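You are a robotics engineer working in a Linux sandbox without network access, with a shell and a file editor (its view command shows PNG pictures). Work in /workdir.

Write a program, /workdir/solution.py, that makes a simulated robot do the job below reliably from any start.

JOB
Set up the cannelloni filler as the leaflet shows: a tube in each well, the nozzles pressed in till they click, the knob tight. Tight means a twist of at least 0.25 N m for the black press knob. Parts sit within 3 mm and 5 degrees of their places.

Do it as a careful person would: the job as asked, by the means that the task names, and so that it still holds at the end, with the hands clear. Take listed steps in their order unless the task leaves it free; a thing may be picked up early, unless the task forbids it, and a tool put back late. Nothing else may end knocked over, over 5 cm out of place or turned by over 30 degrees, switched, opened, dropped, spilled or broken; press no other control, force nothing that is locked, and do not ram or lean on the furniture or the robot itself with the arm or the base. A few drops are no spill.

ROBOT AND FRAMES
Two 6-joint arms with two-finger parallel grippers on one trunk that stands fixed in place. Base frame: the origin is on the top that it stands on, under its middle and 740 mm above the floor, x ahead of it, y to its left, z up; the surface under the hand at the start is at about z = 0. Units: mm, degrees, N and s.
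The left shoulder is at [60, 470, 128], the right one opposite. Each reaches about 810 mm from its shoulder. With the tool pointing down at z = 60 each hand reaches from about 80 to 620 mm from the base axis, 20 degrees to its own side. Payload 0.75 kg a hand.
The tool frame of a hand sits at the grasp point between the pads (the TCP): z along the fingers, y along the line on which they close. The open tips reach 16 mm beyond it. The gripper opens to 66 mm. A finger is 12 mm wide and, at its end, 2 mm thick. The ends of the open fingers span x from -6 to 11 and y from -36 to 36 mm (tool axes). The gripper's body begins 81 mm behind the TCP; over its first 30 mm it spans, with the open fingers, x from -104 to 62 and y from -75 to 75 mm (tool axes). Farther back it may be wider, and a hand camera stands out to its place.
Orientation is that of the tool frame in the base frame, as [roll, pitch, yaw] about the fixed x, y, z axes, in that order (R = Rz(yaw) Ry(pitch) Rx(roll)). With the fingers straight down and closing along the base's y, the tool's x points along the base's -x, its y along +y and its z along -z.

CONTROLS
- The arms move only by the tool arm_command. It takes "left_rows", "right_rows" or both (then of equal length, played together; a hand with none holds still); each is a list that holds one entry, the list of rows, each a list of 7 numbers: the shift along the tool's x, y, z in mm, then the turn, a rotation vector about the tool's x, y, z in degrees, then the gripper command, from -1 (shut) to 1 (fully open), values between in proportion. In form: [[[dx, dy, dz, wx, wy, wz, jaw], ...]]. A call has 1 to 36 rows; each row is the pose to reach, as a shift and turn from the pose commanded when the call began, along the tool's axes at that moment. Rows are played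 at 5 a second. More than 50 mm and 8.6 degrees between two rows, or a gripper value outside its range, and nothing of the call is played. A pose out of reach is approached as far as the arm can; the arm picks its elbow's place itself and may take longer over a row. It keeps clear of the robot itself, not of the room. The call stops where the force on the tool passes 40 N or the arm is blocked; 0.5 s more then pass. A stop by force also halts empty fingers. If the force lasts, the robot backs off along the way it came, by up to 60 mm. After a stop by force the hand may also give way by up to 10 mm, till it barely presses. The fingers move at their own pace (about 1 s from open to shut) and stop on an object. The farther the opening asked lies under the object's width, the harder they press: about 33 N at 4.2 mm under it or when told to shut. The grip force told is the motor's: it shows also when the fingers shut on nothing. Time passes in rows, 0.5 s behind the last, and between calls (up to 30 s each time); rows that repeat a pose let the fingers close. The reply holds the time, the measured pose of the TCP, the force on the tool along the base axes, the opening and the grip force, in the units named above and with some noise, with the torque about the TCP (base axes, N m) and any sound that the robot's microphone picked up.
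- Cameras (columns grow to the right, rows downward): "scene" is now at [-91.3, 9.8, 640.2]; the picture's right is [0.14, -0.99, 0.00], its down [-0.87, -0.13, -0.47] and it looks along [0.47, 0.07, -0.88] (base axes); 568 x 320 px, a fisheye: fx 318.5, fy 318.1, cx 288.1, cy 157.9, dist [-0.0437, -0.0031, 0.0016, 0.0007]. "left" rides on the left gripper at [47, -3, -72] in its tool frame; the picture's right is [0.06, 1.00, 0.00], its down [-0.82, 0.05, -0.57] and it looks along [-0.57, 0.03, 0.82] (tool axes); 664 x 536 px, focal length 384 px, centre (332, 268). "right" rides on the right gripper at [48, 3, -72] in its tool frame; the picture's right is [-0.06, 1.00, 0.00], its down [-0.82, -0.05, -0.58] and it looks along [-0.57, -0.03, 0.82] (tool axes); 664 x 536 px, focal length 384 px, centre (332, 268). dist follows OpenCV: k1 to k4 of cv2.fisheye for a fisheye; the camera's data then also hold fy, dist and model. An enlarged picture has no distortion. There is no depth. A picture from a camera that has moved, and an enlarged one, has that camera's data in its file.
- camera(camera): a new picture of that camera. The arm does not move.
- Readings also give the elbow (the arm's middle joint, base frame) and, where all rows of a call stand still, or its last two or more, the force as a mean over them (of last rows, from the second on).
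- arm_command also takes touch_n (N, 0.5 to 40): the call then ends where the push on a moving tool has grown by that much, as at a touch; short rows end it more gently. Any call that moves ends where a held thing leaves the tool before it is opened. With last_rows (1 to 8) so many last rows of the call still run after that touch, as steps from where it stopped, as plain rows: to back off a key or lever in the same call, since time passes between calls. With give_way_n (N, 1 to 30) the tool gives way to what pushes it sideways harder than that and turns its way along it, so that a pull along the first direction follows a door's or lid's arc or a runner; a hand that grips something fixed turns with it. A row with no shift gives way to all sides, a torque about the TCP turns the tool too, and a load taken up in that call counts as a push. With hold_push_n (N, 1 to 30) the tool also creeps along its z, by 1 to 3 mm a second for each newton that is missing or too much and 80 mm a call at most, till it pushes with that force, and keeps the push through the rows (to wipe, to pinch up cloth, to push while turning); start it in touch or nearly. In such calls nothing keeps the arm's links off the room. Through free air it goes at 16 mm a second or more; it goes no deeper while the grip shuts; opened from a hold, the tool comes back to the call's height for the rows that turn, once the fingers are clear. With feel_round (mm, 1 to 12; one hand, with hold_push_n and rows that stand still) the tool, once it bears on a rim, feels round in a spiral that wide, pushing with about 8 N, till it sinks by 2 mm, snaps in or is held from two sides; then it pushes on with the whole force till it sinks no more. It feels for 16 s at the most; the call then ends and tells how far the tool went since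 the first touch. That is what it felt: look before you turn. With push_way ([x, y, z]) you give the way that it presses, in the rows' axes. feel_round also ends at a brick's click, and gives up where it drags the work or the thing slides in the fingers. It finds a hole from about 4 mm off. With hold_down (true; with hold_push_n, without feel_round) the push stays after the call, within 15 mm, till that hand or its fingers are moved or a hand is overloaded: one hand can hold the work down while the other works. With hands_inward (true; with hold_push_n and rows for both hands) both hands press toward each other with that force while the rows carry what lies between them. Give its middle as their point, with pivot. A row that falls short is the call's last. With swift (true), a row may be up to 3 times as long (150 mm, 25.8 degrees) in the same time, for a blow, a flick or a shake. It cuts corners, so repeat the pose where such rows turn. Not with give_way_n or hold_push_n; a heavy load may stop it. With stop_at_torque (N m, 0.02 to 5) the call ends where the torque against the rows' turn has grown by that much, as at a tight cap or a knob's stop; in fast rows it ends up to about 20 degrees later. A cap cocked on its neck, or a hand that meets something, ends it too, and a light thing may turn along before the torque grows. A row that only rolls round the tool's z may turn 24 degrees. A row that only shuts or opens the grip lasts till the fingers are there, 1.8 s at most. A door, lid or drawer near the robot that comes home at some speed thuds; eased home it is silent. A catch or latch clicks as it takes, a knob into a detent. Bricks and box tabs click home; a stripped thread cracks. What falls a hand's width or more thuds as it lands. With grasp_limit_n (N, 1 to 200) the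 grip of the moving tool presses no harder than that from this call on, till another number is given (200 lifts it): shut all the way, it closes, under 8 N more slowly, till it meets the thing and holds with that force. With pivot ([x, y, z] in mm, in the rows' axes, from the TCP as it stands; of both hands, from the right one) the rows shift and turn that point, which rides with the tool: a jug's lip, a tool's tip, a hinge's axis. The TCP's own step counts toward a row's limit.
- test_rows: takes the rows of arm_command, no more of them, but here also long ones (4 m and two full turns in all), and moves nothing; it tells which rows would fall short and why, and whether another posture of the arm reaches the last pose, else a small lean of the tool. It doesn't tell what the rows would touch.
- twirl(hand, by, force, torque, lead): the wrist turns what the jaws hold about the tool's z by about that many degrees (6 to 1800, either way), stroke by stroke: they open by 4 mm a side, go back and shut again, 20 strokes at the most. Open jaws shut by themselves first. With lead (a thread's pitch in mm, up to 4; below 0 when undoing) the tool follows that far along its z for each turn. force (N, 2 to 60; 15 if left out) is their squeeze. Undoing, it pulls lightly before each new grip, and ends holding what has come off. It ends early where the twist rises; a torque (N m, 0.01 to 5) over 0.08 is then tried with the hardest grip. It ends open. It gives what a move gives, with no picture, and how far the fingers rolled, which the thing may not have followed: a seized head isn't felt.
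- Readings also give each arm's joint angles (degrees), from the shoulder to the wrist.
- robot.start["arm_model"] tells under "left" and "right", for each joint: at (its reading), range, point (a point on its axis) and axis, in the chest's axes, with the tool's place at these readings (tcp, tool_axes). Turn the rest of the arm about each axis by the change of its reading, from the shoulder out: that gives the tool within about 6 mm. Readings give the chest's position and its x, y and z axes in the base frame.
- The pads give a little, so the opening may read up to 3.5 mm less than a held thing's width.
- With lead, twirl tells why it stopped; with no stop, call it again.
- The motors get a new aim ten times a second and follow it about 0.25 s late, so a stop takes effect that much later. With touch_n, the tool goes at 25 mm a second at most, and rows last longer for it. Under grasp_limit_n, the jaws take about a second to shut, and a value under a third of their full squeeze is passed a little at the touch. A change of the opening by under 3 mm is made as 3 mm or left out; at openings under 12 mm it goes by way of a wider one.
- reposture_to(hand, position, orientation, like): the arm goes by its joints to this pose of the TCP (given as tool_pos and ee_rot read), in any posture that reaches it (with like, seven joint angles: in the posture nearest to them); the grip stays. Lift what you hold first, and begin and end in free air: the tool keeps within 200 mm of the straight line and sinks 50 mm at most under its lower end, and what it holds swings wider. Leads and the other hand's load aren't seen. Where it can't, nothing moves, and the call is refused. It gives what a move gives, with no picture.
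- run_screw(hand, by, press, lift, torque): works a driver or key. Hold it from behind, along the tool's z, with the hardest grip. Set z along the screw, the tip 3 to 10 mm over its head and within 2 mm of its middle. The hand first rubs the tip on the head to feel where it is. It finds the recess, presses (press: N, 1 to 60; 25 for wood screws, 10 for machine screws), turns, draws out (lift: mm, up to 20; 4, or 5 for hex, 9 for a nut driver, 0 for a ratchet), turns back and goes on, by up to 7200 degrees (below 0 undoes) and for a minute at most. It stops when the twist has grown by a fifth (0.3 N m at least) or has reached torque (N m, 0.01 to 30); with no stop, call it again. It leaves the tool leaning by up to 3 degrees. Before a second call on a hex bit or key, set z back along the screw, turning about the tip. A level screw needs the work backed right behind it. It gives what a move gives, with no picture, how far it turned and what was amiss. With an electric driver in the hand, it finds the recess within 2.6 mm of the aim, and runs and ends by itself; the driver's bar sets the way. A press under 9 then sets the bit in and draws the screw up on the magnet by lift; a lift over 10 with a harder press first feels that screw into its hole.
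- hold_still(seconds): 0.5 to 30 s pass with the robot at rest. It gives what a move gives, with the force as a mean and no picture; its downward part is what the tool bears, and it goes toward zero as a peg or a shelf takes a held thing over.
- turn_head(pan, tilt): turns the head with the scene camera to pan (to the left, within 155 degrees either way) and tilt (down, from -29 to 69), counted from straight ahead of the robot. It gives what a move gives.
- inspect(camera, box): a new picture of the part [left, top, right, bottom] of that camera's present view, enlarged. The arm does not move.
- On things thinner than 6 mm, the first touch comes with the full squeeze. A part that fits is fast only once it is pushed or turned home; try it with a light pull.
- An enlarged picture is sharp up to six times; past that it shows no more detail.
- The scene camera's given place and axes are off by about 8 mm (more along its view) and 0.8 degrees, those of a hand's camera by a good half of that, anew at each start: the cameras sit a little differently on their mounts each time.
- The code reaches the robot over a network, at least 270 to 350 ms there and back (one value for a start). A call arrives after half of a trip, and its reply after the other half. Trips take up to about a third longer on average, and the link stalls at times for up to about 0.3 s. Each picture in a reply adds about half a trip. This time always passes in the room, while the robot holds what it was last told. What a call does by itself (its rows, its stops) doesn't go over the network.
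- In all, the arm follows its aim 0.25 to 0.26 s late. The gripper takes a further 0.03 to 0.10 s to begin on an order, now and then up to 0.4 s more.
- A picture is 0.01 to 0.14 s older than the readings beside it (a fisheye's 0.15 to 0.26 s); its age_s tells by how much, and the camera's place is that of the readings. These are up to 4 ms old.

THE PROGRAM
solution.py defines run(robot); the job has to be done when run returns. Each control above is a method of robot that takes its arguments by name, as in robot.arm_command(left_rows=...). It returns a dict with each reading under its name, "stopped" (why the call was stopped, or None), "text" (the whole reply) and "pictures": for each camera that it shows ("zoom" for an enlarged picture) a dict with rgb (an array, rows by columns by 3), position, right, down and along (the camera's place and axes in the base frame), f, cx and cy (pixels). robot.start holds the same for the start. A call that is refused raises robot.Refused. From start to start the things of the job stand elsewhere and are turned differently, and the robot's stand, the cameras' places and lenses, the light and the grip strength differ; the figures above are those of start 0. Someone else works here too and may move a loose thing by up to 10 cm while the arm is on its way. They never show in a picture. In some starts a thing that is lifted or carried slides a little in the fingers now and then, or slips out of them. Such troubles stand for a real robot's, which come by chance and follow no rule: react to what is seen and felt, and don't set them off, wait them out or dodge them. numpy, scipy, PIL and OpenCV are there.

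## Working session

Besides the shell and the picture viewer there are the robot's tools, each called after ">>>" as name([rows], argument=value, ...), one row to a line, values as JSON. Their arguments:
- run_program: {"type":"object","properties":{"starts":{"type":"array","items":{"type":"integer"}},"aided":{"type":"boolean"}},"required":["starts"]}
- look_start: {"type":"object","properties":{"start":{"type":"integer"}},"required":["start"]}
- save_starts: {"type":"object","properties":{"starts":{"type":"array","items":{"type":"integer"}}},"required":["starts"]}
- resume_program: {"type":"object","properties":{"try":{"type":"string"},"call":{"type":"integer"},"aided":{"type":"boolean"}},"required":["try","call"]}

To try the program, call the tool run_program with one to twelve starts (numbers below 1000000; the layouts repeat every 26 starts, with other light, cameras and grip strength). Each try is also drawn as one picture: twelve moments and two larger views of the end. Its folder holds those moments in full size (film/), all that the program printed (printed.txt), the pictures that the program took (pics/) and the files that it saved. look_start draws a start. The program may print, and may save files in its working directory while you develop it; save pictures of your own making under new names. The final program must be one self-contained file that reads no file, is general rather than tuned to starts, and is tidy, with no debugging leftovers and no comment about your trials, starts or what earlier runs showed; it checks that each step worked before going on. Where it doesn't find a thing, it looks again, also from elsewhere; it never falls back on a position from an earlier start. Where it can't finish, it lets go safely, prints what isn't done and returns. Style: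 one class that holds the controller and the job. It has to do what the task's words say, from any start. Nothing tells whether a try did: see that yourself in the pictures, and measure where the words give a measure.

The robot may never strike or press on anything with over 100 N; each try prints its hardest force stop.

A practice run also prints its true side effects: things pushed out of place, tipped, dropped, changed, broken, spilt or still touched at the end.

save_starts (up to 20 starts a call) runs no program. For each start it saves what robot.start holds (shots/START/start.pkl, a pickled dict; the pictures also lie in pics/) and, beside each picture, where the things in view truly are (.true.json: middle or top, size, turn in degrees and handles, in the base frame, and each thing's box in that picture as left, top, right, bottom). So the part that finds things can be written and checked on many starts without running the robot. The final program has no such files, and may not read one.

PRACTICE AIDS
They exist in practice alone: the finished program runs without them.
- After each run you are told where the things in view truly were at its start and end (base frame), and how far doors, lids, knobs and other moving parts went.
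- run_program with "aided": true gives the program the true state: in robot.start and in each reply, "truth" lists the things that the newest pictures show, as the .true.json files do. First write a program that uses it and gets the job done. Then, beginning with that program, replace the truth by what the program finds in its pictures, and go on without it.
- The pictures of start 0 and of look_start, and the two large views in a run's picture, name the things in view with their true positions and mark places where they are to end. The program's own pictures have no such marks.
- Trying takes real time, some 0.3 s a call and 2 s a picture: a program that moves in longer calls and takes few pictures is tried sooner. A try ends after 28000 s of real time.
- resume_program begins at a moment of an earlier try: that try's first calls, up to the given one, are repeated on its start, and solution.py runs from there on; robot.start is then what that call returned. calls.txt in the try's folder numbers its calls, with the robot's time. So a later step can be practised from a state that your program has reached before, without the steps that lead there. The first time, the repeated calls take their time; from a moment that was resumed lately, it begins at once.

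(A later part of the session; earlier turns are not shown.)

```bash
cd /workdir && cat src/3_arm.py
```

```text
# ---- The job.

STEPS = ('tube', 'sleeve', 'disc', 'nozzle', 'barrel', 'piston', 'knob')
FIXTURES = ('base', 'leaflet', 'block')
LARGE_FIRST = ('disc', 'piston', 'barrel', 'tube', 'sleeve', 'nozzle', 'knob')

# height, aside: where the pads hold the part. width: its width there. slack: how much wider the
# fingers open for it. tilts: leans of the hand from the part's axis, the best first. force: of the grip.
# on: the part that its place is measured from. seat: the height of its foot in that place (the knob's:
# where its thread begins). entry: the height at which it meets what guides it there.
PARTS = {
    'tube': Record(height=76, aside=0, width=28, slack=16, tilts=(30, 22, 38, 45, 12, 55, -50), force=7,
                   on='base', seat=14, entry=WELL_TOP),
    'sleeve': Record(height=87, aside=0, width=28, slack=16, tilts=(45, 50, 40, 56), force=15,
                     on='base', seat=14, entry=ROD_TOP),
    'disc': Record(height=21, aside=0, width=32, slack=18, tilts=(30, 24, 35, 18, 42, -25, -35), force=200,
                   on='base', seat=110, entry=ROD_TOP),
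    'nozzle': Record(height=39, aside=0, width=24, slack=14, tilts=(33, 39, 45, 52, -52), force=200,
                     on='disc', seat=90, entry=118),
    'barrel': Record(height=42, aside=69, width=4.2, slack=22, tilts=(10, 0, 20, -10, 30), force=200,
                     on='disc', seat=118, entry=125),
    'piston': Record(height=31, aside=0, width=30, slack=18, tilts=(25, 18, 32, 10, 40, -20, -30), force=200,
                     on='base', seat=140, entry=ROD_TOP),
    'knob': Record(height=12, aside=0, width=40, slack=16, tilts=(18, 10, 26, 0, -15), force=200,
                   on='piston', seat=187, entry=ROD_TOP),
}
RELAY_TILTS = (77, 62, -77, -62, 90, -90, 45, 30, 15, 0, -15, 110, 130)
ALL_TILTS = tuple(range(-153, 160, 9))
AZIMUTHS = np.arange(0, 360, 10.0)

# The joints give by SAG (degrees per N m, and at no load) and stick within FRICTION of their aim.
SAG = np.array([[0, 0.16, 0, 0.84, 0, 0], [0, 0, 0.45, 0, 0, 0]])
FRICTION = np.array([[0, 0.07, 0, 0, 0, 0], [0.12, 0.24, 0.33, 0.18, 0.26, 0.2]])
COMPLIANCE = np.array([0.25, 0.27, 0.27, 0.7, 0.3, 4.0])  # degrees per N m of a push
PARKED = np.array([9.0, -5.0, 82.0, 0.0, 103.0, 9.0])
STANDOFF = 45.0
STROKE = 300.0  # of the wrist, in turning the knob
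KNOB_DOWN = 180.0  # the height of the knob's foot on the piston
KNOB_SQUEEZE = 12  # N while the knob runs freely, so that the fingers slip where it stops
KNOB_TWIST = 0.48  # N m as read, which leaves 0.25 N m well exceeded after the wrist's friction


def cheapest(plans):
    return min(filter(None, plans), key=lambda plan: plan.cost, default=None)


class Filler:
    """The controller of both arms, and the job that they do."""

    def __init__(self, robot):
        self.robot, self.reply = robot, robot.start
        self.arms = [Record(hand=hand, offset=np.zeros(6), stand=np.zeros(3), mount=CAMERA_MOUNT[hand], bias=np.zeros(6),
                            way=np.zeros(6), order=None, goal=None, known=False, opening=FULL_OPENING, held=None, grip=None)
                     for hand in SIDE]
        self.things = []
        self.base = self.first_base = None
        self.table = np.array([-60.0, 700.0, -700.0, 700.0])
        self.head_tilt, self.head_error = 62, np.eye(4)
        self.evidence = []
        self.lost = {}  # by kind, where a part was last known to be
        self.hunches = []  # where a missing part may have shown
        self.mirages = []  # where a part seemed to be and wasn't
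        self.snags = []  # poses in which an arm had a setback
        self.vain_searches = 0
        self.ready = self.tight = False
        for arm in self.arms:
            self.guess_order(arm)

    # ---- Where an arm is.

    def reading(self, arm):
        """The joint angles that the motors tell."""
        pose = shift(*self.reply[arm.hand + '_tool_pos'])
        pose[:3, :3] = Rotation.from_euler('xyz', self.reply[arm.hand + '_ee_rot'], degrees=True).as_matrix()
        return backward(arm.hand, pose)

    def joints(self, arm):
        return self.reading(arm) + arm.offset

    def tool(self, arm, q=None):
        return shift(*arm.stand) @ forward(arm.hand, self.joints(arm) if q is None else q)

    def solve(self, arm, tool, least=0.0):
        return backward(arm.hand, shift(*-arm.stand) @ tool, least)

    def width(self, arm):
        return self.reply[arm.hand + '_grip_width']

    # ---- Moving an arm.

    def order_for(self, arm, q, way):
        """The joint angles to ask for, so that soft, sticky joints that come that way end at q."""
        load = gravity_load(arm.hand, q)
        return q - arm.offset - SAG[0] * load - SAG[1] + way * (FRICTION[0] * abs(load) + FRICTION[1])

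    def guess_order(self, arm):
        """Takes up the commanded pose from the readings, when it isn't known."""
        arm.goal, arm.way, arm.bias, arm.known = self.joints(arm), np.zeros(6), np.zeros(6), False
        arm.order = self.order_for(arm, arm.goal, arm.way)

    def restate_order(self, arm):
        """Makes the commanded pose known again, with the elbow bent the usual way."""
        pose = forward(arm.hand, arm.order)
        angles = Rotation.from_matrix(pose[:3, :3]).as_euler('xyz', degrees=True)
        self.reply = self.robot.reposture_to(hand=arm.hand, position=pose[:3, 3].tolist(), orientation=angles.tolist(),
                                             like=np.insert(arm.order, 2, 0).tolist())
        arm.known = True

    def trim(self, arm):
        """Counts the next moves from where the arm has come to rest, not from where it was sent."""
        arm.goal = self.joints(arm)
        arm.bias = arm.order - self.order_for(arm, arm.goal, arm.way)

    def relax(self, arm):
        """Sets the order in the middle of the joints' friction, so that jolts leave the arm where it is."""
        arm.goal, arm.way, arm.bias = self.joints(arm), np.zeros(6), np.zeros(6)
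        self.send(arm, np.linspace(arm.order, self.order_for(arm, arm.goal, arm.way), 3)[1:])

    def send(self, arm, orders, **options):
        """Plays joint orders as rows. A stop that wasn't asked for, or a lost part, is a setback."""
        jaw = 2 * arm.opening / FULL_OPENING - 1
        orders = np.vstack([arm.order, orders])
        poses = forward(arm.hand, orders)
        steps = untwist(inverse(poses[:-1]) @ poses[1:])
        most = np.where(np.diff(orders[:, :5], axis=0).any(1), 8, 22)
        pieces = 1 + np.maximum(norm(steps[:, :3], axis=1) / 47, norm(steps[:, 3:], axis=1) / most).astype(int)
        orders = np.vstack([np.linspace(a, b, n + 1)[1:] for a, b, n in zip(orders, orders[1:], pieces)])
        for part in np.array_split(orders, 1 + (len(orders) - 1) // 36):
            steps = untwist(inverse(forward(arm.hand, arm.order)) @ forward(arm.hand, part)).round(4)
            rows = [step + [jaw] for step in steps.tolist()]
            self.reply = self.robot.arm_command(**{arm.hand + '_rows': [rows]}, **options)
            arm.order = part[-1]
            self.listen(arm)
            if self.reply['stopped']:
                for each in self.arms:  # a stop resets the commanded poses of both
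                    self.guess_order(each)
                if 'torque grew' in self.reply['stopped']:
                    return
                raise RuntimeError('the %s arm was stopped: %s' % (arm.hand, self.reply['stopped']))
            if 'out of reach' in self.reply['text']:
                self.guess_order(arm)
                raise RuntimeError('the %s arm does not reach so far' % arm.hand)
            if self.reply[arm.hand + '_joint angles'][3] < STRAIGHT - 2:
                self.restate_order(arm)
            if arm.held and not self.holds(arm, arm.held):
                raise RuntimeError('the %s slipped out' % arm.held.kind)

    def listen(self, arm):
        """The nozzle at the fingers counts as fitted from when it snaps in till it pops out."""
        nozzles, pad = [thing for thing in self.things if thing.kind == 'nozzle'], apply(self.tool(arm), PAD)
        for sound in (self.reply.get('heard') or '').replace(',', ' ').split():
            if sound in ('snap', 'pop') and nozzles:
                nozzle = min(nozzles, key=lambda thing: 0 if thing is arm.held else norm(thing.pose[:3, 3] - pad))
                nozzle.placed = sound == 'snap'

    def holds(self, arm, thing):
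        width = PARTS[thing.kind].width
        return min(0.5 * width, width - 3.6) < self.width(arm) < width + 4

    def follow(self, arm, waypoints, pace, **options):
        """Goes through joint waypoints at about pace mm a row, starting and ending gently."""
        dense = through(np.vstack([arm.goal, waypoints]), 24 if len(np.atleast_2d(waypoints)) < 6 else 3)
        poses = forward(arm.hand, dense)
        steps = untwist(inverse(poses[:-1]) @ poses[1:])
        effort = np.max([norm(steps[:, :3], axis=1), 6 * norm(steps[:, 3:], axis=1), 4 * abs(np.diff(dense, axis=0)).max(1)], 0)
        effort *= np.interp(dense[1:, 2], [24, 36], [max(pace / 14, 1), 1])
        effort = np.r_[0, np.cumsum(effort + 1e-9)]
        count = int(np.ceil(effort[-1] / pace)) + 2
        speeds = np.minimum(np.minimum(np.arange(1, count + 1) / 1.5, np.arange(count, 0, -1) / 2.5), 1)
        marks = np.cumsum(speeds) / speeds.sum() * effort[-1]
        path = np.stack([np.interp(marks, effort, joint) for joint in dense.T], -1)
        path = np.vstack([path] + [path[-1]] * (5 if path[-1, 2] < 45 else 0))  # nearly stretched, the arm settles slowly
        ways = []
        for q in path:
            arm.way = np.where(abs(q - arm.goal) > 1e-3, np.sign(q - arm.goal), arm.way)
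            arm.goal = q
            ways.append(arm.way)
        self.send(arm, self.order_for(arm, path, np.array(ways)) + arm.bias, **options)

    def glide(self, arm, tool, pace=12.0, **options):
        """Moves the tool in a straight line."""
        start = self.tool(arm, arm.goal)
        path = self.solve(arm, start @ twist(np.linspace(0, 1, 9)[1:, None] * untwist(inverse(start) @ tool)), 17)
        self.follow(arm, np.clip(path - arm.offset, *(JOINT_RANGE + [-3, 3]).T) + arm.offset, pace, **options)

    def slopes(self, arm, point, q):
        """A point of the tool frame, and how many mm a degree of each joint moves it."""
        places = apply(self.tool(arm, q + 0.01 * np.eye(7, 6, -1)), point)
        return places[0], (places[1:] - places[0]) / 0.01

    def nudge(self, arm, point, target, pace=4.0, **options):
        """Brings a point of the tool frame to the target with the wrist left still: it moves in jumps."""
        q = arm.goal.copy()
        for _ in range(3):
            place, slopes = self.slopes(arm, point, q)
            q[:3] += np.linalg.solve(slopes[:3].T, target - place).clip(-6, 6)
            q[2] = max(q[2], 16 + arm.offset[2])
        self.follow(arm, np.where(abs(q - arm.goal) > [0.02, 0.06, 0.03, 1, 1, 1], q, arm.goal), pace, **options)

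    def wiggle(self, arm, point, size=3.5):
        """Takes a point of the tool frame to and fro on the level. It doesn't circle, which would turn the parts below."""
        phases = np.radians(np.arange(0, 361, 10))[:, None]
        path = np.tile(arm.goal, (len(phases), 1))
        path[:, :3] += size * np.sin([2, 3] * phases) @ inverse(self.slopes(arm, point, arm.goal)[1][:3])[:2]
        path[:, 2] = path[:, 2].clip(16 + arm.offset[2])
        self.follow(arm, path, 2.5)

    def push(self, arm, point, force, rest):
        """Adds to the joint order of rest what makes a blocked point of the tool frame push with that force."""
        torque = np.degrees(self.slopes(arm, point, arm.goal)[1]) @ force / 1000
        self.send(arm, np.linspace(arm.order, rest + COMPLIANCE * torque, 5)[1:])

    def settle(self, arm, point, target, across, along):
        """Nudges a point of the tool frame until it is within about so many mm of the target, sideways and in height."""
        for step in range(8):
            if self.reply[arm.hand + '_ft_force'][Z] > 11:  # it bears on something
                self.relax(arm)
                break
            self.trim(arm)
            error = target - apply(self.tool(arm), point)
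            if norm(error[:2]) < across * 1.1 ** step and abs(error[Z]) < along + 0.15 * step:
                break
            self.nudge(arm, point, target - [0, 0, error[Z] * (abs(error[Z]) < along / 2)])

    def set_jaws(self, arm, opening, **options):
        arm.opening = opening
        self.send(arm, np.tile(arm.order, (3, 1)), **options)

    # ---- Keeping clear of things.

    def robot_parts(self, arms):
        """The (shape, pose) pairs of the robot's stand and of the given arms, which are parked."""
        parts = [(HEAD_POLE, np.eye(4))] + [(ARM_BASE, shift(*shoulder(hand)[:2])) for hand in SIDE]
        for arm in arms:
            parts += zip(ARM_LINKS, links(arm.hand, PARKED + arm.offset))
        return parts

    def clearance(self, arm, q, opening, loaded=False):
        """For each set of joint angles: the least gap of the arm (and its load) to all else, and the hand's lowest point."""
        upper, fore, _, tool = (shift(*arm.stand) @ link for link in links(arm.hand, q))
        balls = hand_balls(opening)
        count = len(balls)
        if loaded:
            skin = apply(inverse(arm.grip), arm.held.shape.skin)
            balls = np.vstack([balls, np.c_[skin, np.zeros(len(skin))]])
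        points = np.concatenate([apply(tool, balls[:, :3]), apply(fore, [(0, 0, z) for z in range(60, 300, 40)])], 1)
        radii = np.r_[balls[:, 3], np.full(6, LINK_RADIUS)]
        heights = points[..., Z] - radii
        walls = np.minimum(self.table[1] - points[..., X], np.minimum(points[..., Y] - self.table[2], self.table[3] + 60 - points[..., Y]))
        elbow_room = apply(upper, ELBOW)[:, Y] - LINK_RADIUS - self.table[2]
        gap = np.c_[heights, walls - radii, elbow_room].min(1).clip(None, 30)
        obstacles = [(thing.shape, thing.pose) for thing in self.things if thing is not arm.held]
        obstacles.append((SHOULDER_ZONE, shift(*shoulder(arm.hand)[:2])))
        low, high = points.min(1) - 60, points.max(1) + 60
        for shape, pose in obstacles + self.robot_parts([other for other in self.arms if other is not arm]):
            skin = apply(pose, shape.skin)
            near = np.flatnonzero((gap > -5) & (low < skin.max(0)).all(1) & (high > skin.min(0)).all(1))
            outside = np.maximum(skin.min(0) - points[near], points[near] - skin.max(0)).max(2) - radii
            which, ball = np.nonzero(outside < gap[near, None])
            if len(which):
                np.minimum.at(gap, near[which], distance(shape, apply(inverse(pose), points[near[which], ball])) - radii[ball])
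        return gap, heights[:, :count].min(1)

    def raised(self, arm, q, height):
        if not height:
            return q
        q = self.solve(arm, shift(z=height) @ self.tool(arm, q), 38)
        return np.clip(q - arm.offset, *JOINT_RANGE.T) + arm.offset

    def detours(self, arm, start, end):
        """Lists of joint waypoints between two postures: the plain ones first, then ever more roundabout ones."""
        dice = np.random.default_rng(0)

        def stray(q, spread):
            return self.raised(arm, q + spread * dice.normal(size=6) * [12, 8, 12, 15, 15, 25], spread * dice.uniform(40, 200))
        lifts = sorted(((a, b) for a in (0, 35, 80, 140, 220) for b in (0, 35, 80, 140, 220)), key=sum)
        plain = [[self.raised(arm, start, a), self.raised(arm, end, b)] for a, b in lifts]
        yield from plain
        for a, b in plain * 3:
            yield [a, stray((a + b) / 2, 1), b]
            yield [a, stray((a + b) / 2, 1), stray(end, 0.4)]
            yield [stray(start, 0.4), stray((a + b) / 2, 1), b]

    def route(self, arm, end, opening):
        """Joint waypoints to the end that keep well clear of all things and above the loose ones."""
        start = arm.goal
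        loose = [apply(thing.pose, thing.shape.skin)[:, Z].max() for thing in self.things
                 if thing.kind in PARTS and not thing.placed and thing is not arm.held]
        floor = max(loose + [45]) + 20
        end_gaps, end_heights = self.clearance(arm, np.array([start, end]), opening, bool(arm.held))
        best = (-np.inf, None)
        for vias in self.detours(arm, start, end):
            waypoints = np.array([start, *vias, end])
            path = through(waypoints, 16)
            gaps, heights = self.clearance(arm, path, opening, bool(arm.held))
            along = np.r_[0, np.cumsum(4 * norm(np.diff(path, axis=0), axis=1))]
            from_ends = np.array([along, along[-1] - along])
            wanted = np.minimum((end_gaps[:, None] - 2 + 0.12 * from_ends).min(0), 22)
            above = np.minimum((end_heights[:, None] - 4 + 0.4 * from_ends).min(0), floor)
            spare = min((gaps - wanted).min(), 0.3 * (heights - above).min())
            if gaps.min() > min(end_gaps.min() - 2.5, 5) and spare > best[0]:
                best = (spare, waypoints[1:])
            if best[0] >= 0:
                break
        if best[1] is None:
            raise RuntimeError('no free way for the %s arm' % arm.hand)
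        return best[1]

    def travel(self, arm, end, opening=None):
        """Takes an arm to the joint angles by a free way, after parking the other one."""
        for other in self.arms:
            if other is not arm:
                self.park(other)
        self.cross(arm, end, opening)

    def cross(self, arm, end, opening=None):
        arm.goal, arm.bias = self.joints(arm), np.zeros(6)
        waypoints = self.route(arm, end, self.width(arm) if arm.held else max(arm.opening, opening or 0))
        arm.opening = opening or arm.opening
        self.follow(arm, waypoints, 40.0)
        if not arm.known:
            self.restate_order(arm)

    def parked(self, arm):
        return abs(self.reading(arm) - PARKED).max() < 3

    def park(self, arm):
        if not (self.parked(arm) and arm.known):
            self.cross(arm, PARKED + arm.offset)
```

```bash
cd /workdir && cat src/4_see.py; cat dev/probe.py dev/lg.sh dev/build.sh dev/yaw.py
```

```text
    # ---- Looking.

    def missing(self, kind):
        return SHAPES[kind].count - sum(thing.kind == kind for thing in self.things)

    def without(self, view, *left_out):
        """The view with all known things but these as what may hide something."""
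        others = [(thing.shape, thing.pose) for thing in self.things if not any(thing is out for out in left_out)]
        return Record(**{**vars(view), 'blockers': view.blockers + others})

    def hand_view(self, arm):
        picture = self.robot.camera(camera=arm.hand)['pictures'][arm.hand]
        tool = self.tool(arm)
        if arm.held:
            arm.held.pose = tool @ inverse(arm.grip)
        others = [other for other in self.arms if other is not arm]
        return make_view(picture, tool @ arm.mount, [(fingers(self.width(arm)), tool)] + self.robot_parts(others))

    def head_views(self):
        """The whole table in three enlarged pictures of the head camera, with both arms out of the way."""
        for arm in self.arms:
            self.park(arm)
        if abs(np.array(self.reply['head pan, tilt']) - [0, self.head_tilt]).max() > 1:
            self.reply = self.robot.turn_head(pan=0, tilt=self.head_tilt)
        views = []
        for left in (30, 154, 278):
            picture = self.robot.inspect(camera='scene', box=[left, 30, left + 260, 290])['pictures']['zoom']
            pose = shift(*picture['position'])
            pose[:3, :3] = np.c_[picture['right'], picture['down'], picture['along']]
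            views.append(make_view(picture, self.head_error @ pose, self.robot_parts(self.arms)))
        return views

    def collides(self, shape, pose):
        """Whether a thing at the pose would stick in a wall or in another thing; off the table, in one of its kind."""
        skin = apply(pose, shape.skin)
        if skin[:, X].max() > self.table[1] + 15 or skin[:, Y].min() < self.table[2] - 15:
            return True
        others = [(thing.shape, thing.pose) for thing in self.things if thing.shape is shape or at_rest(shape, pose)]
        for other, where in others + self.robot_parts([]):
            between = inverse(where) @ pose
            if norm(apply(between, shape.centre) - other.centre) < shape.radius + other.radius:
                inner, outer = (s.centre + 0.75 * (s.skin - s.centre) for s in (shape, other))
                if min(distance(other, apply(between, inner)).min(), distance(shape, apply(inverse(between), outer)).min()) < -0.5:
                    return True
                if norm(apply(between, shape.middle) - other.middle) < 18:
                    return True
        return False

    def on_table(self, view, kind, area):
        """Fits of a kind of thing as it is set out; a lost part may lie in any way, and has to show more plainly."""
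        shape, lost = SHAPES[kind], kind in self.lost
        view.colours = {**view.colours, shape.colour: unexplained(view, shape)}
        if kind == 'leaflet':
            fits = [locate(view, shape, pose, about_middle(shape, pose), [7, 7, 3, 0.3, 0.3, 1.5], tries=1200)
                    for pose in sightings(view, shape, table_poses(view, shape, shape.rests, area, np.arange(-9, 10, 3)))]
        else:
            fits = [refine(view, shape, pose, about_middle(shape, pose), [4, 4, 0.5, 0.2, 0.2, 10], reaches=(5, 4, 3, 3, 2, 2))
                    for pose in sightings(view, shape, table_poses(view, shape, shape.rests[:None if lost else 1], area))]
        for fit in fits:
            fit.quality = quality(view, shape, fit)
            fit.quality += 0.25 * (lost and fit.share > 0.7 and stands_free(view, shape, fit.pose))
            fit.sure = fit.quality > 0.55 or not lost
        return fits

    def seated(self, view, kind):
        """Fits of a lost part that has dropped into one of its places. As these are few, less quality will do."""
        anchor, slots = self.slots(kind)
        fits = [locate(view, SHAPES[kind], seat, seat, [1.5, 1.5, 3, 1.5, 1.5, 8], blur=1.5, tries=1200) for seat in anchor.pose @ slots]
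        for fit in fits:
            fit.quality, fit.sure = quality(view, SHAPES[kind], fit) + 0.15, True
        return [fit for fit in fits if fit.share > 0.66]

    def perched(self, view, kind):
        """Fits of a lost part that lies on other things, near where it was lost."""
        shape = SHAPES[kind]
        view.colours = {**view.colours, shape.colour: unexplained(view, shape, twins=True)}
        poses = sightings(view, shape, perched_poses(view, shape, self.supports(), area_round(self.lost[kind], 180)))
        fits = [locate(view, shape, pose, about_middle(shape, pose), [3, 3, 4, 4, 4, 10], blur=1.5, tries=1200) for pose in poses]
        for fit in fits:
            fit.quality, fit.sure = quality(view, shape, fit) - 0.05, False
        return [fit for fit in fits if fit.share > 0.66]

    def supports(self):
        return [(thing.shape, thing.pose) for thing in self.things if thing.kind != 'leaflet']

    def discover(self, views, kinds, area=None, witnesses=()):
        """Adds the missing things of these kinds that the views show. Doubtful ones have to show in a witness, too."""
        for kind in filter(self.missing, kinds):
            shape, fits = SHAPES[kind], []
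            for view in views:
                fits += self.on_table(self.without(view), kind, self.table if area is None else area)
                if kind in self.lost and kind == self.to_do()[0]:
                    fits += self.seated(self.without(view), kind)
                if kind in self.lost and witnesses:
                    fits += self.perched(self.without(view), kind)
            for fit in sorted(fits, key=lambda fit: -fit.quality):
                thing, middle = Record(kind=kind, shape=shape, pose=fit.pose, placed=False), apply(fit.pose, shape.middle)
                mirage = len(views) > 1 and any(kind == what and norm(middle - where) < 20 for what, where in self.mirages)
                if fit.quality < convincing(shape) or not self.missing(kind) or mirage or self.collides(shape, fit.pose):
                    continue
                if fit.sure or self.borne_out([view for view in witnesses if self.shown(view, thing) > 0.4], thing):
                    self.things.append(thing)
                else:
                    self.hunches.append(middle)

    def borne_out(self, views, thing):
        fits = (self.refit(view, thing, 3) for view in views)
        return any(fit.quality > convincing(thing.shape) and norm(fit.change[:2]) < 10 for fit in fits)

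    def measure_table(self, views):
        """Takes the table's extent from its colour. It reaches at least as far to the sides as the arms' feet on it."""
        spots = grid([-60, 1000, -900, 900], 10).reshape(180, -1, 3)
        green = np.any([has_colour(view, 'green', spots) for view in views], 0)
        xs, ys = spots[0, green.sum(0) > 15, X], spots[green.sum(1) > 15, 0, Y]
        if len(xs) > 60 and len(ys) > 60:
            self.table = np.array([xs.min(), xs.max(), min(ys.min(), shoulder('right')[Y] - 90), max(ys.max(), shoulder('left')[Y])])

    def refit(self, view, thing, spread):
        """Fits a loose thing, about spread mm from where it is thought to be."""
        view = self.without(view, thing)
        rise, lean = (1.5, 0.4) if at_rest(thing.shape, thing.pose) else (spread, spread)
        fit = locate(view, thing.shape, thing.pose, about_middle(thing.shape, thing.pose),
                     [spread, spread, rise, lean, lean, 2 * spread], blur=spread / 3, tries=1200)
        fit.quality = quality(view, thing.shape, fit)
        return fit

    def shown(self, view, thing):
        """The share of a thing that the view should show."""
        return in_sight(self.without(view, thing), apply(thing.pose, thing.shape.marks)).mean()

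    def survey(self, views=None):
        """Forgets the loose parts that are no longer where they were, and finds all that the head camera shows."""
        views = views or self.head_views()
        for thing in [thing for kind in STEPS for thing in self.loose(kind)]:
            telling = [view for view in views if self.shown(view, thing) > 0.6]
            if telling and not self.borne_out(telling, thing):
                self.forget(thing)
        self.hunches = []
        self.discover(views, LARGE_FIRST)
        return views

    def forget(self, thing):
        self.things = [other for other in self.things if other is not thing]
        self.lost[thing.kind] = apply(thing.pose, thing.shape.middle)

    def disbelieve(self, thing):
        """Forgets a part that isn't where it seemed to be; the head camera alone won't do to find it there again."""
        self.forget(thing)
        self.mirages.append((thing.kind, self.lost[thing.kind]))

    def viewpoints(self, arm, point, ranges, gap):
        """Joint angles from which the hand camera has the point in the free upper part of its picture."""
        azimuth, tilt, lean, away = (v.ravel() for v in np.meshgrid(AZIMUTHS[::2], (5, 20, 35), (-20, 0, 20), ranges))
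        tools = turn(Z, azimuth) @ turn(Y, 180 + tilt) @ turn(X, lean)
        seen = apply(tools @ arm.mount, [0, 0, 0]) + away[:, None] * ((tools @ arm.mount)[:, :3, :3] @ [0, -0.37, 0.93])
        q = self.solve(arm, shift(*(point - seen).T) @ tools)
        q = q[joint_margin(q - arm.offset) > 4]
        gaps, heights = self.clearance(arm, q, FULL_OPENING)
        return q[(gaps > gap) & (heights > 115)]

    def doubts(self, views):
        """Spots on the table and on the things, and how much each is worth a look after these views."""
        spots = grid(self.table, 15)
        spots[:, Z] = relief([(thing.shape, thing.pose) for thing in self.things if thing.kind != 'leaflet'],
                             self.table)(spots[:, X], spots[:, Y]).clip(0) + 10
        for shape, pose in [(thing.shape, thing.pose) for thing in self.things] + self.robot_parts([]):
            spots = spots[distance(shape, apply(inverse(pose), spots)) > 8]
        spots = spots[(spots[:, X] > 0) & (np.min([norm(spots - shoulder(hand), axis=1) for hand in SIDE], 0) < 720)]
        doubt = np.where(np.any([in_sight(self.without(view), spots) for view in views], 0), 0.01, 1.0)
        doubt /= 1 + (norm(spots - self.base.pose[:3, 3], axis=1) / 200) ** 2
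        for place in [self.lost[kind] for kind in filter(self.missing, self.lost)] + self.hunches[:3]:
            doubt += 0.5 / (1 + (norm((spots - place)[:, :2], axis=1) / 100) ** 4)
        return spots, doubt

    def search(self, views=None):
        """Looks for missing parts: with the head camera, then with the hands where that one can't see."""
        views = self.survey(views)
        spots, doubt = self.doubts(views)
        for _ in range(14):
            if not any(map(self.missing, STEPS)):
                return
            best = spots[np.argmax([doubt[norm(spots - spot, axis=1) < 70].sum() for spot in spots])]
            options = [(arm, q) for arm in self.arms for q in self.viewpoints(arm, best, (220, 300), 20)]
            arm, q = max(options, key=lambda option: self.prospect(*option, spots, doubt), default=(None, None))
            if arm and self.attempt(self.travel, arm, q, FULL_OPENING):
                view = self.hand_view(arm)
                self.discover([view], LARGE_FIRST, witnesses=views)
                views = views + [view]
                doubt[in_sight(self.without(view), spots)] *= 0.05
            doubt[norm(spots - best, axis=1) < 40] *= 0.2
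        self.mirages = []
        for kind in filter(self.missing, STEPS):
            self.lost[kind] = self.base.pose[:3, 3]

    def prospect(self, arm, q, spots, doubt):
        """How much doubt about the spots a picture from these joint angles would settle."""
        tool = self.tool(arm, q)
        view = Record(pose=tool @ arm.mount, f=384, centre=np.array([332, 268]), rgb=np.empty((330, 664, 0)), blockers=[])
        likely = np.argsort(-doubt)[:120]
        return doubt[likely][in_sight(self.without(view), spots[likely])].sum()

    def loose(self, kind):
        return [thing for thing in self.things if thing.kind == kind and not thing.placed]

    # ---- Calibration.

    def note(self, arm, view, fit, of_base):
        """Keeps a measured pose of the base or of the fingers for the calibration."""
        floor = np.diag(1 / np.square([0.4, 0.4, 0.5, 0.15, 0.15, 0.15]))
        values, vectors = np.linalg.eigh(floor - floor @ np.linalg.solve(floor + fit.information, floor))
        self.evidence.append(Record(arm=arm, reading=self.reading(arm), seen=inverse(view.pose) @ fit.pose, of_base=of_base,
                                    weight=(vectors * np.sqrt(values.clip(0))).T))

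    def calibrate(self):
        """Fits the base's place and each arm's joint offsets, stand and camera mount to the evidence."""
        groups = [(arm, [e for e in self.evidence if e.arm is arm]) for arm in self.arms]
        groups = [(arm, group) for arm, group in groups if group]
        prior = np.r_[20, 20, 5, np.tile([1, 0.8, 0.8, 3, 3, 3, 1, 1, 1, 3, 3, 6, 0.4, 0.4, 0.4], 2)]
        first = self.first_base

        def adopt(x):
            self.base.pose = shift(*x[:2]) @ first @ turn(Z, x[2])
            for arm, values in zip(self.arms, x[3:].reshape(2, 15)):
                arm.offset, arm.stand, arm.mount = values[:6], values[6:9], CAMERA_MOUNT[arm.hand] @ twist(values[9:])

        def misfit(x):
            adopt(x)
            errors = []
            for arm, group in groups:
                base = inverse(self.tool(arm, np.array([e.reading for e in group]) + arm.offset)) @ self.base.pose
                wanted = inverse(arm.mount) @ np.where([[[e.of_base]] for e in group], base, np.eye(4))
                gaps = untwist(inverse(np.array([e.seen for e in group])) @ wanted)
                errors.append((np.array([e.weight for e in group]) @ gaps[..., None])[..., 0])
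            return np.vstack(errors)

        before = [arm.offset.copy() for arm in self.arms]
        x, trust = np.zeros(33), 1.0
        for _ in range(7 if groups else 0):
            errors = misfit(x)
            slopes = np.array([(trust * (misfit(x + 0.01 * unit) - errors)).ravel() / 0.01 for unit in np.eye(33)])
            x -= np.linalg.solve(slopes @ slopes.T + np.diag(prior ** -2), slopes @ (trust * errors).ravel() + x / prior ** 2)
            trust = (1 + (norm(misfit(x), axis=1, keepdims=True) / 6) ** 2) ** -0.5
        adopt(x)
        for arm, offset in zip(self.arms, before):
            arm.goal = arm.goal + arm.offset - offset

    def calibrate_arm(self, arm):
        """Looks at the base from several postures; the first pictures also show where the fingers are."""
        options = self.viewpoints(arm, apply(self.base.pose, [0, 0, 20]), (230, 300), 28)
        spread = options * [1, 1, 0.7, 1, 1.3, 0.5]
        chosen = [np.argmin(norm(spread - spread.mean(0), axis=1))]
        while len(chosen) < 10:
            chosen.append(np.argmax(norm(spread[:, None] - spread[chosen], axis=2).min(1)))
        chosen[1:6] = sorted(chosen[1:6], key=lambda i: options[i, 5])
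        good, finger_views = 0, 0
        for q in options[chosen]:
            self.travel(arm, q, FULL_OPENING)
            view = self.hand_view(arm)
            fit = locate(self.without(view, self.base), self.base.shape, self.base.pose, view.pose,
                         np.array([9, 9, 9, 3, 3, 5]) * (1 if good < 3 else 0.5), blur=4.0, tries=6000)
            if fit.share > 0.78 and fit.count > 150:
                self.note(arm, view, fit, True)
                good += 1
            if finger_views < 3:
                view.blockers = []
                fit = locate(view, fingers(self.width(arm)), self.tool(arm), view.pose, [4, 4, 8, 0.4, 0.4, 0.4], 1.6, 20000)
                if fit.share > 0.9:  # with less, it may have taken a finger's cut-out for its outline
                    self.note(arm, view, fit, False)
                    finger_views += 1
            self.calibrate()
            if good >= 6 and finger_views:
                return
        if good < 4 or not finger_views:
            raise RuntimeError('the %s camera does not make out the base and the fingers' % arm.hand)

    def prepare(self):
        """Gets the arms out of the way, finds everything on the table and calibrates arms and cameras."""
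        for arm in self.arms:
            self.follow(arm, [arm.goal - [0, 18, 0, 0, 0, 0], PARKED], 42.0)
            self.restate_order(arm)
        for tilt, ahead in ((62, 0), (62, 22), (62, -22), (57, 0), (65, 0)):  # the camera's place is least sure along its view
            self.things, self.head_tilt, self.head_error = [], tilt, shift(*apply(turn(Y, tilt), [ahead, 0, 0]))
            views = self.head_views()
            self.measure_table(views)
            self.discover(views, FIXTURES)
            if not any(map(self.missing, FIXTURES)):
                break
        if self.missing('base'):
            raise RuntimeError("the filler's base is not in sight")
        self.base = self.the('base')
        self.first_base = shift(*self.base.pose[:2, 3]) @ turn(Z, untwist(self.base.pose)[5])
        self.survey(views)
        for arm in self.arms:
            self.calibrate_arm(arm)
        fits = [locate(view, self.base.shape, self.base.pose, view.pose, [8, 8, 12, 0.8, 0.8, 0.8], blur=3.0) for view in views]
        correction = self.base.pose @ inverse(max(fits, key=lambda fit: fit.merit).pose)
        self.head_error = correction @ self.head_error
        for view in views:
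            view.pose = correction @ view.pose
        self.things, self.lost = [self.base], {}
        self.measure_table(views)
        self.discover(views, FIXTURES)
        self.search(views)
        self.ready = True
def run(robot):
    print({k: v for k, v in robot.start.items() if k in ('stopped', 'heard') or k.startswith(('left_tool', 'left_ee', 'left_ft', 'left_wrist', 'left_grip', 'left_joint '))})
    r = robot.camera(camera='left')
    for t in r.get('truth') or []:
        if 'disc' in t['name'] or 'foot' in t['name']: print({k: v for k, v in t.items() if k not in ('box', 'size')})
#!/bin/bash
# lg.sh run from to : compact log
awk -v a=$2 -v b=$3 '$1+0>=a && $1+0<=b' /workdir/runs/$1/log.txt | sed -E 's/ dq \[[^]]*\]//; s/  +/ /g; s/\[ /[/g; s/ \]/]/g; s/array//g' | cut -c1-${4:-170}
#!/bin/bash
# build.sh final | dev [run_dir call] ; EXTRA = python appended in dev builds
cd /workdir; cat src/[1-9]_*.py > solution.py
if [ "$1" = dev ]; then cat dev/tail.py >> solution.py
  if [ -n "$2" ]; then echo "RESUME = ('$2', $3)" >> solution.py; else echo "RESUME = None" >> solution.py; fi
  echo "$EXTRA" >> solution.py
fi
python -c "import ast;ast.parse(open('/workdir/solution.py').read())" && wc -l solution.py
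"yaw.py run...: the disc's true skew over a run"
import sys,re; sys.path.insert(0,'/workdir/dev')
from replay import tape
for run in sys.argv[1:]:
    adv={int(l.split()[0]):l.split()[2] for l in open('/workdir/runs/%s/log.txt'%run) if ' ADVANCE ' in l}
    t=tape(run); s=next(t); base=None; out=[]; last=None
    off=min(adv) if min(adv)>0 else 0
    for e in t:
        for x in e[3].get('truth') or []:
            if 'base' in x['name'] or 'stand' in x['name']: base=x['yaw']
            if 'disc' in x['name'] and 120<x['centre'][2]<127: last=x['yaw']
        if e[0] in adv and last is not None: out.append('%s:%d'%(adv[e[0]][:3],(last-(base or 0)+30)%60-30))
    print(run,base,' '.join(out),'end',last is not None and (last-(base or 0)+30)%60-30)
```

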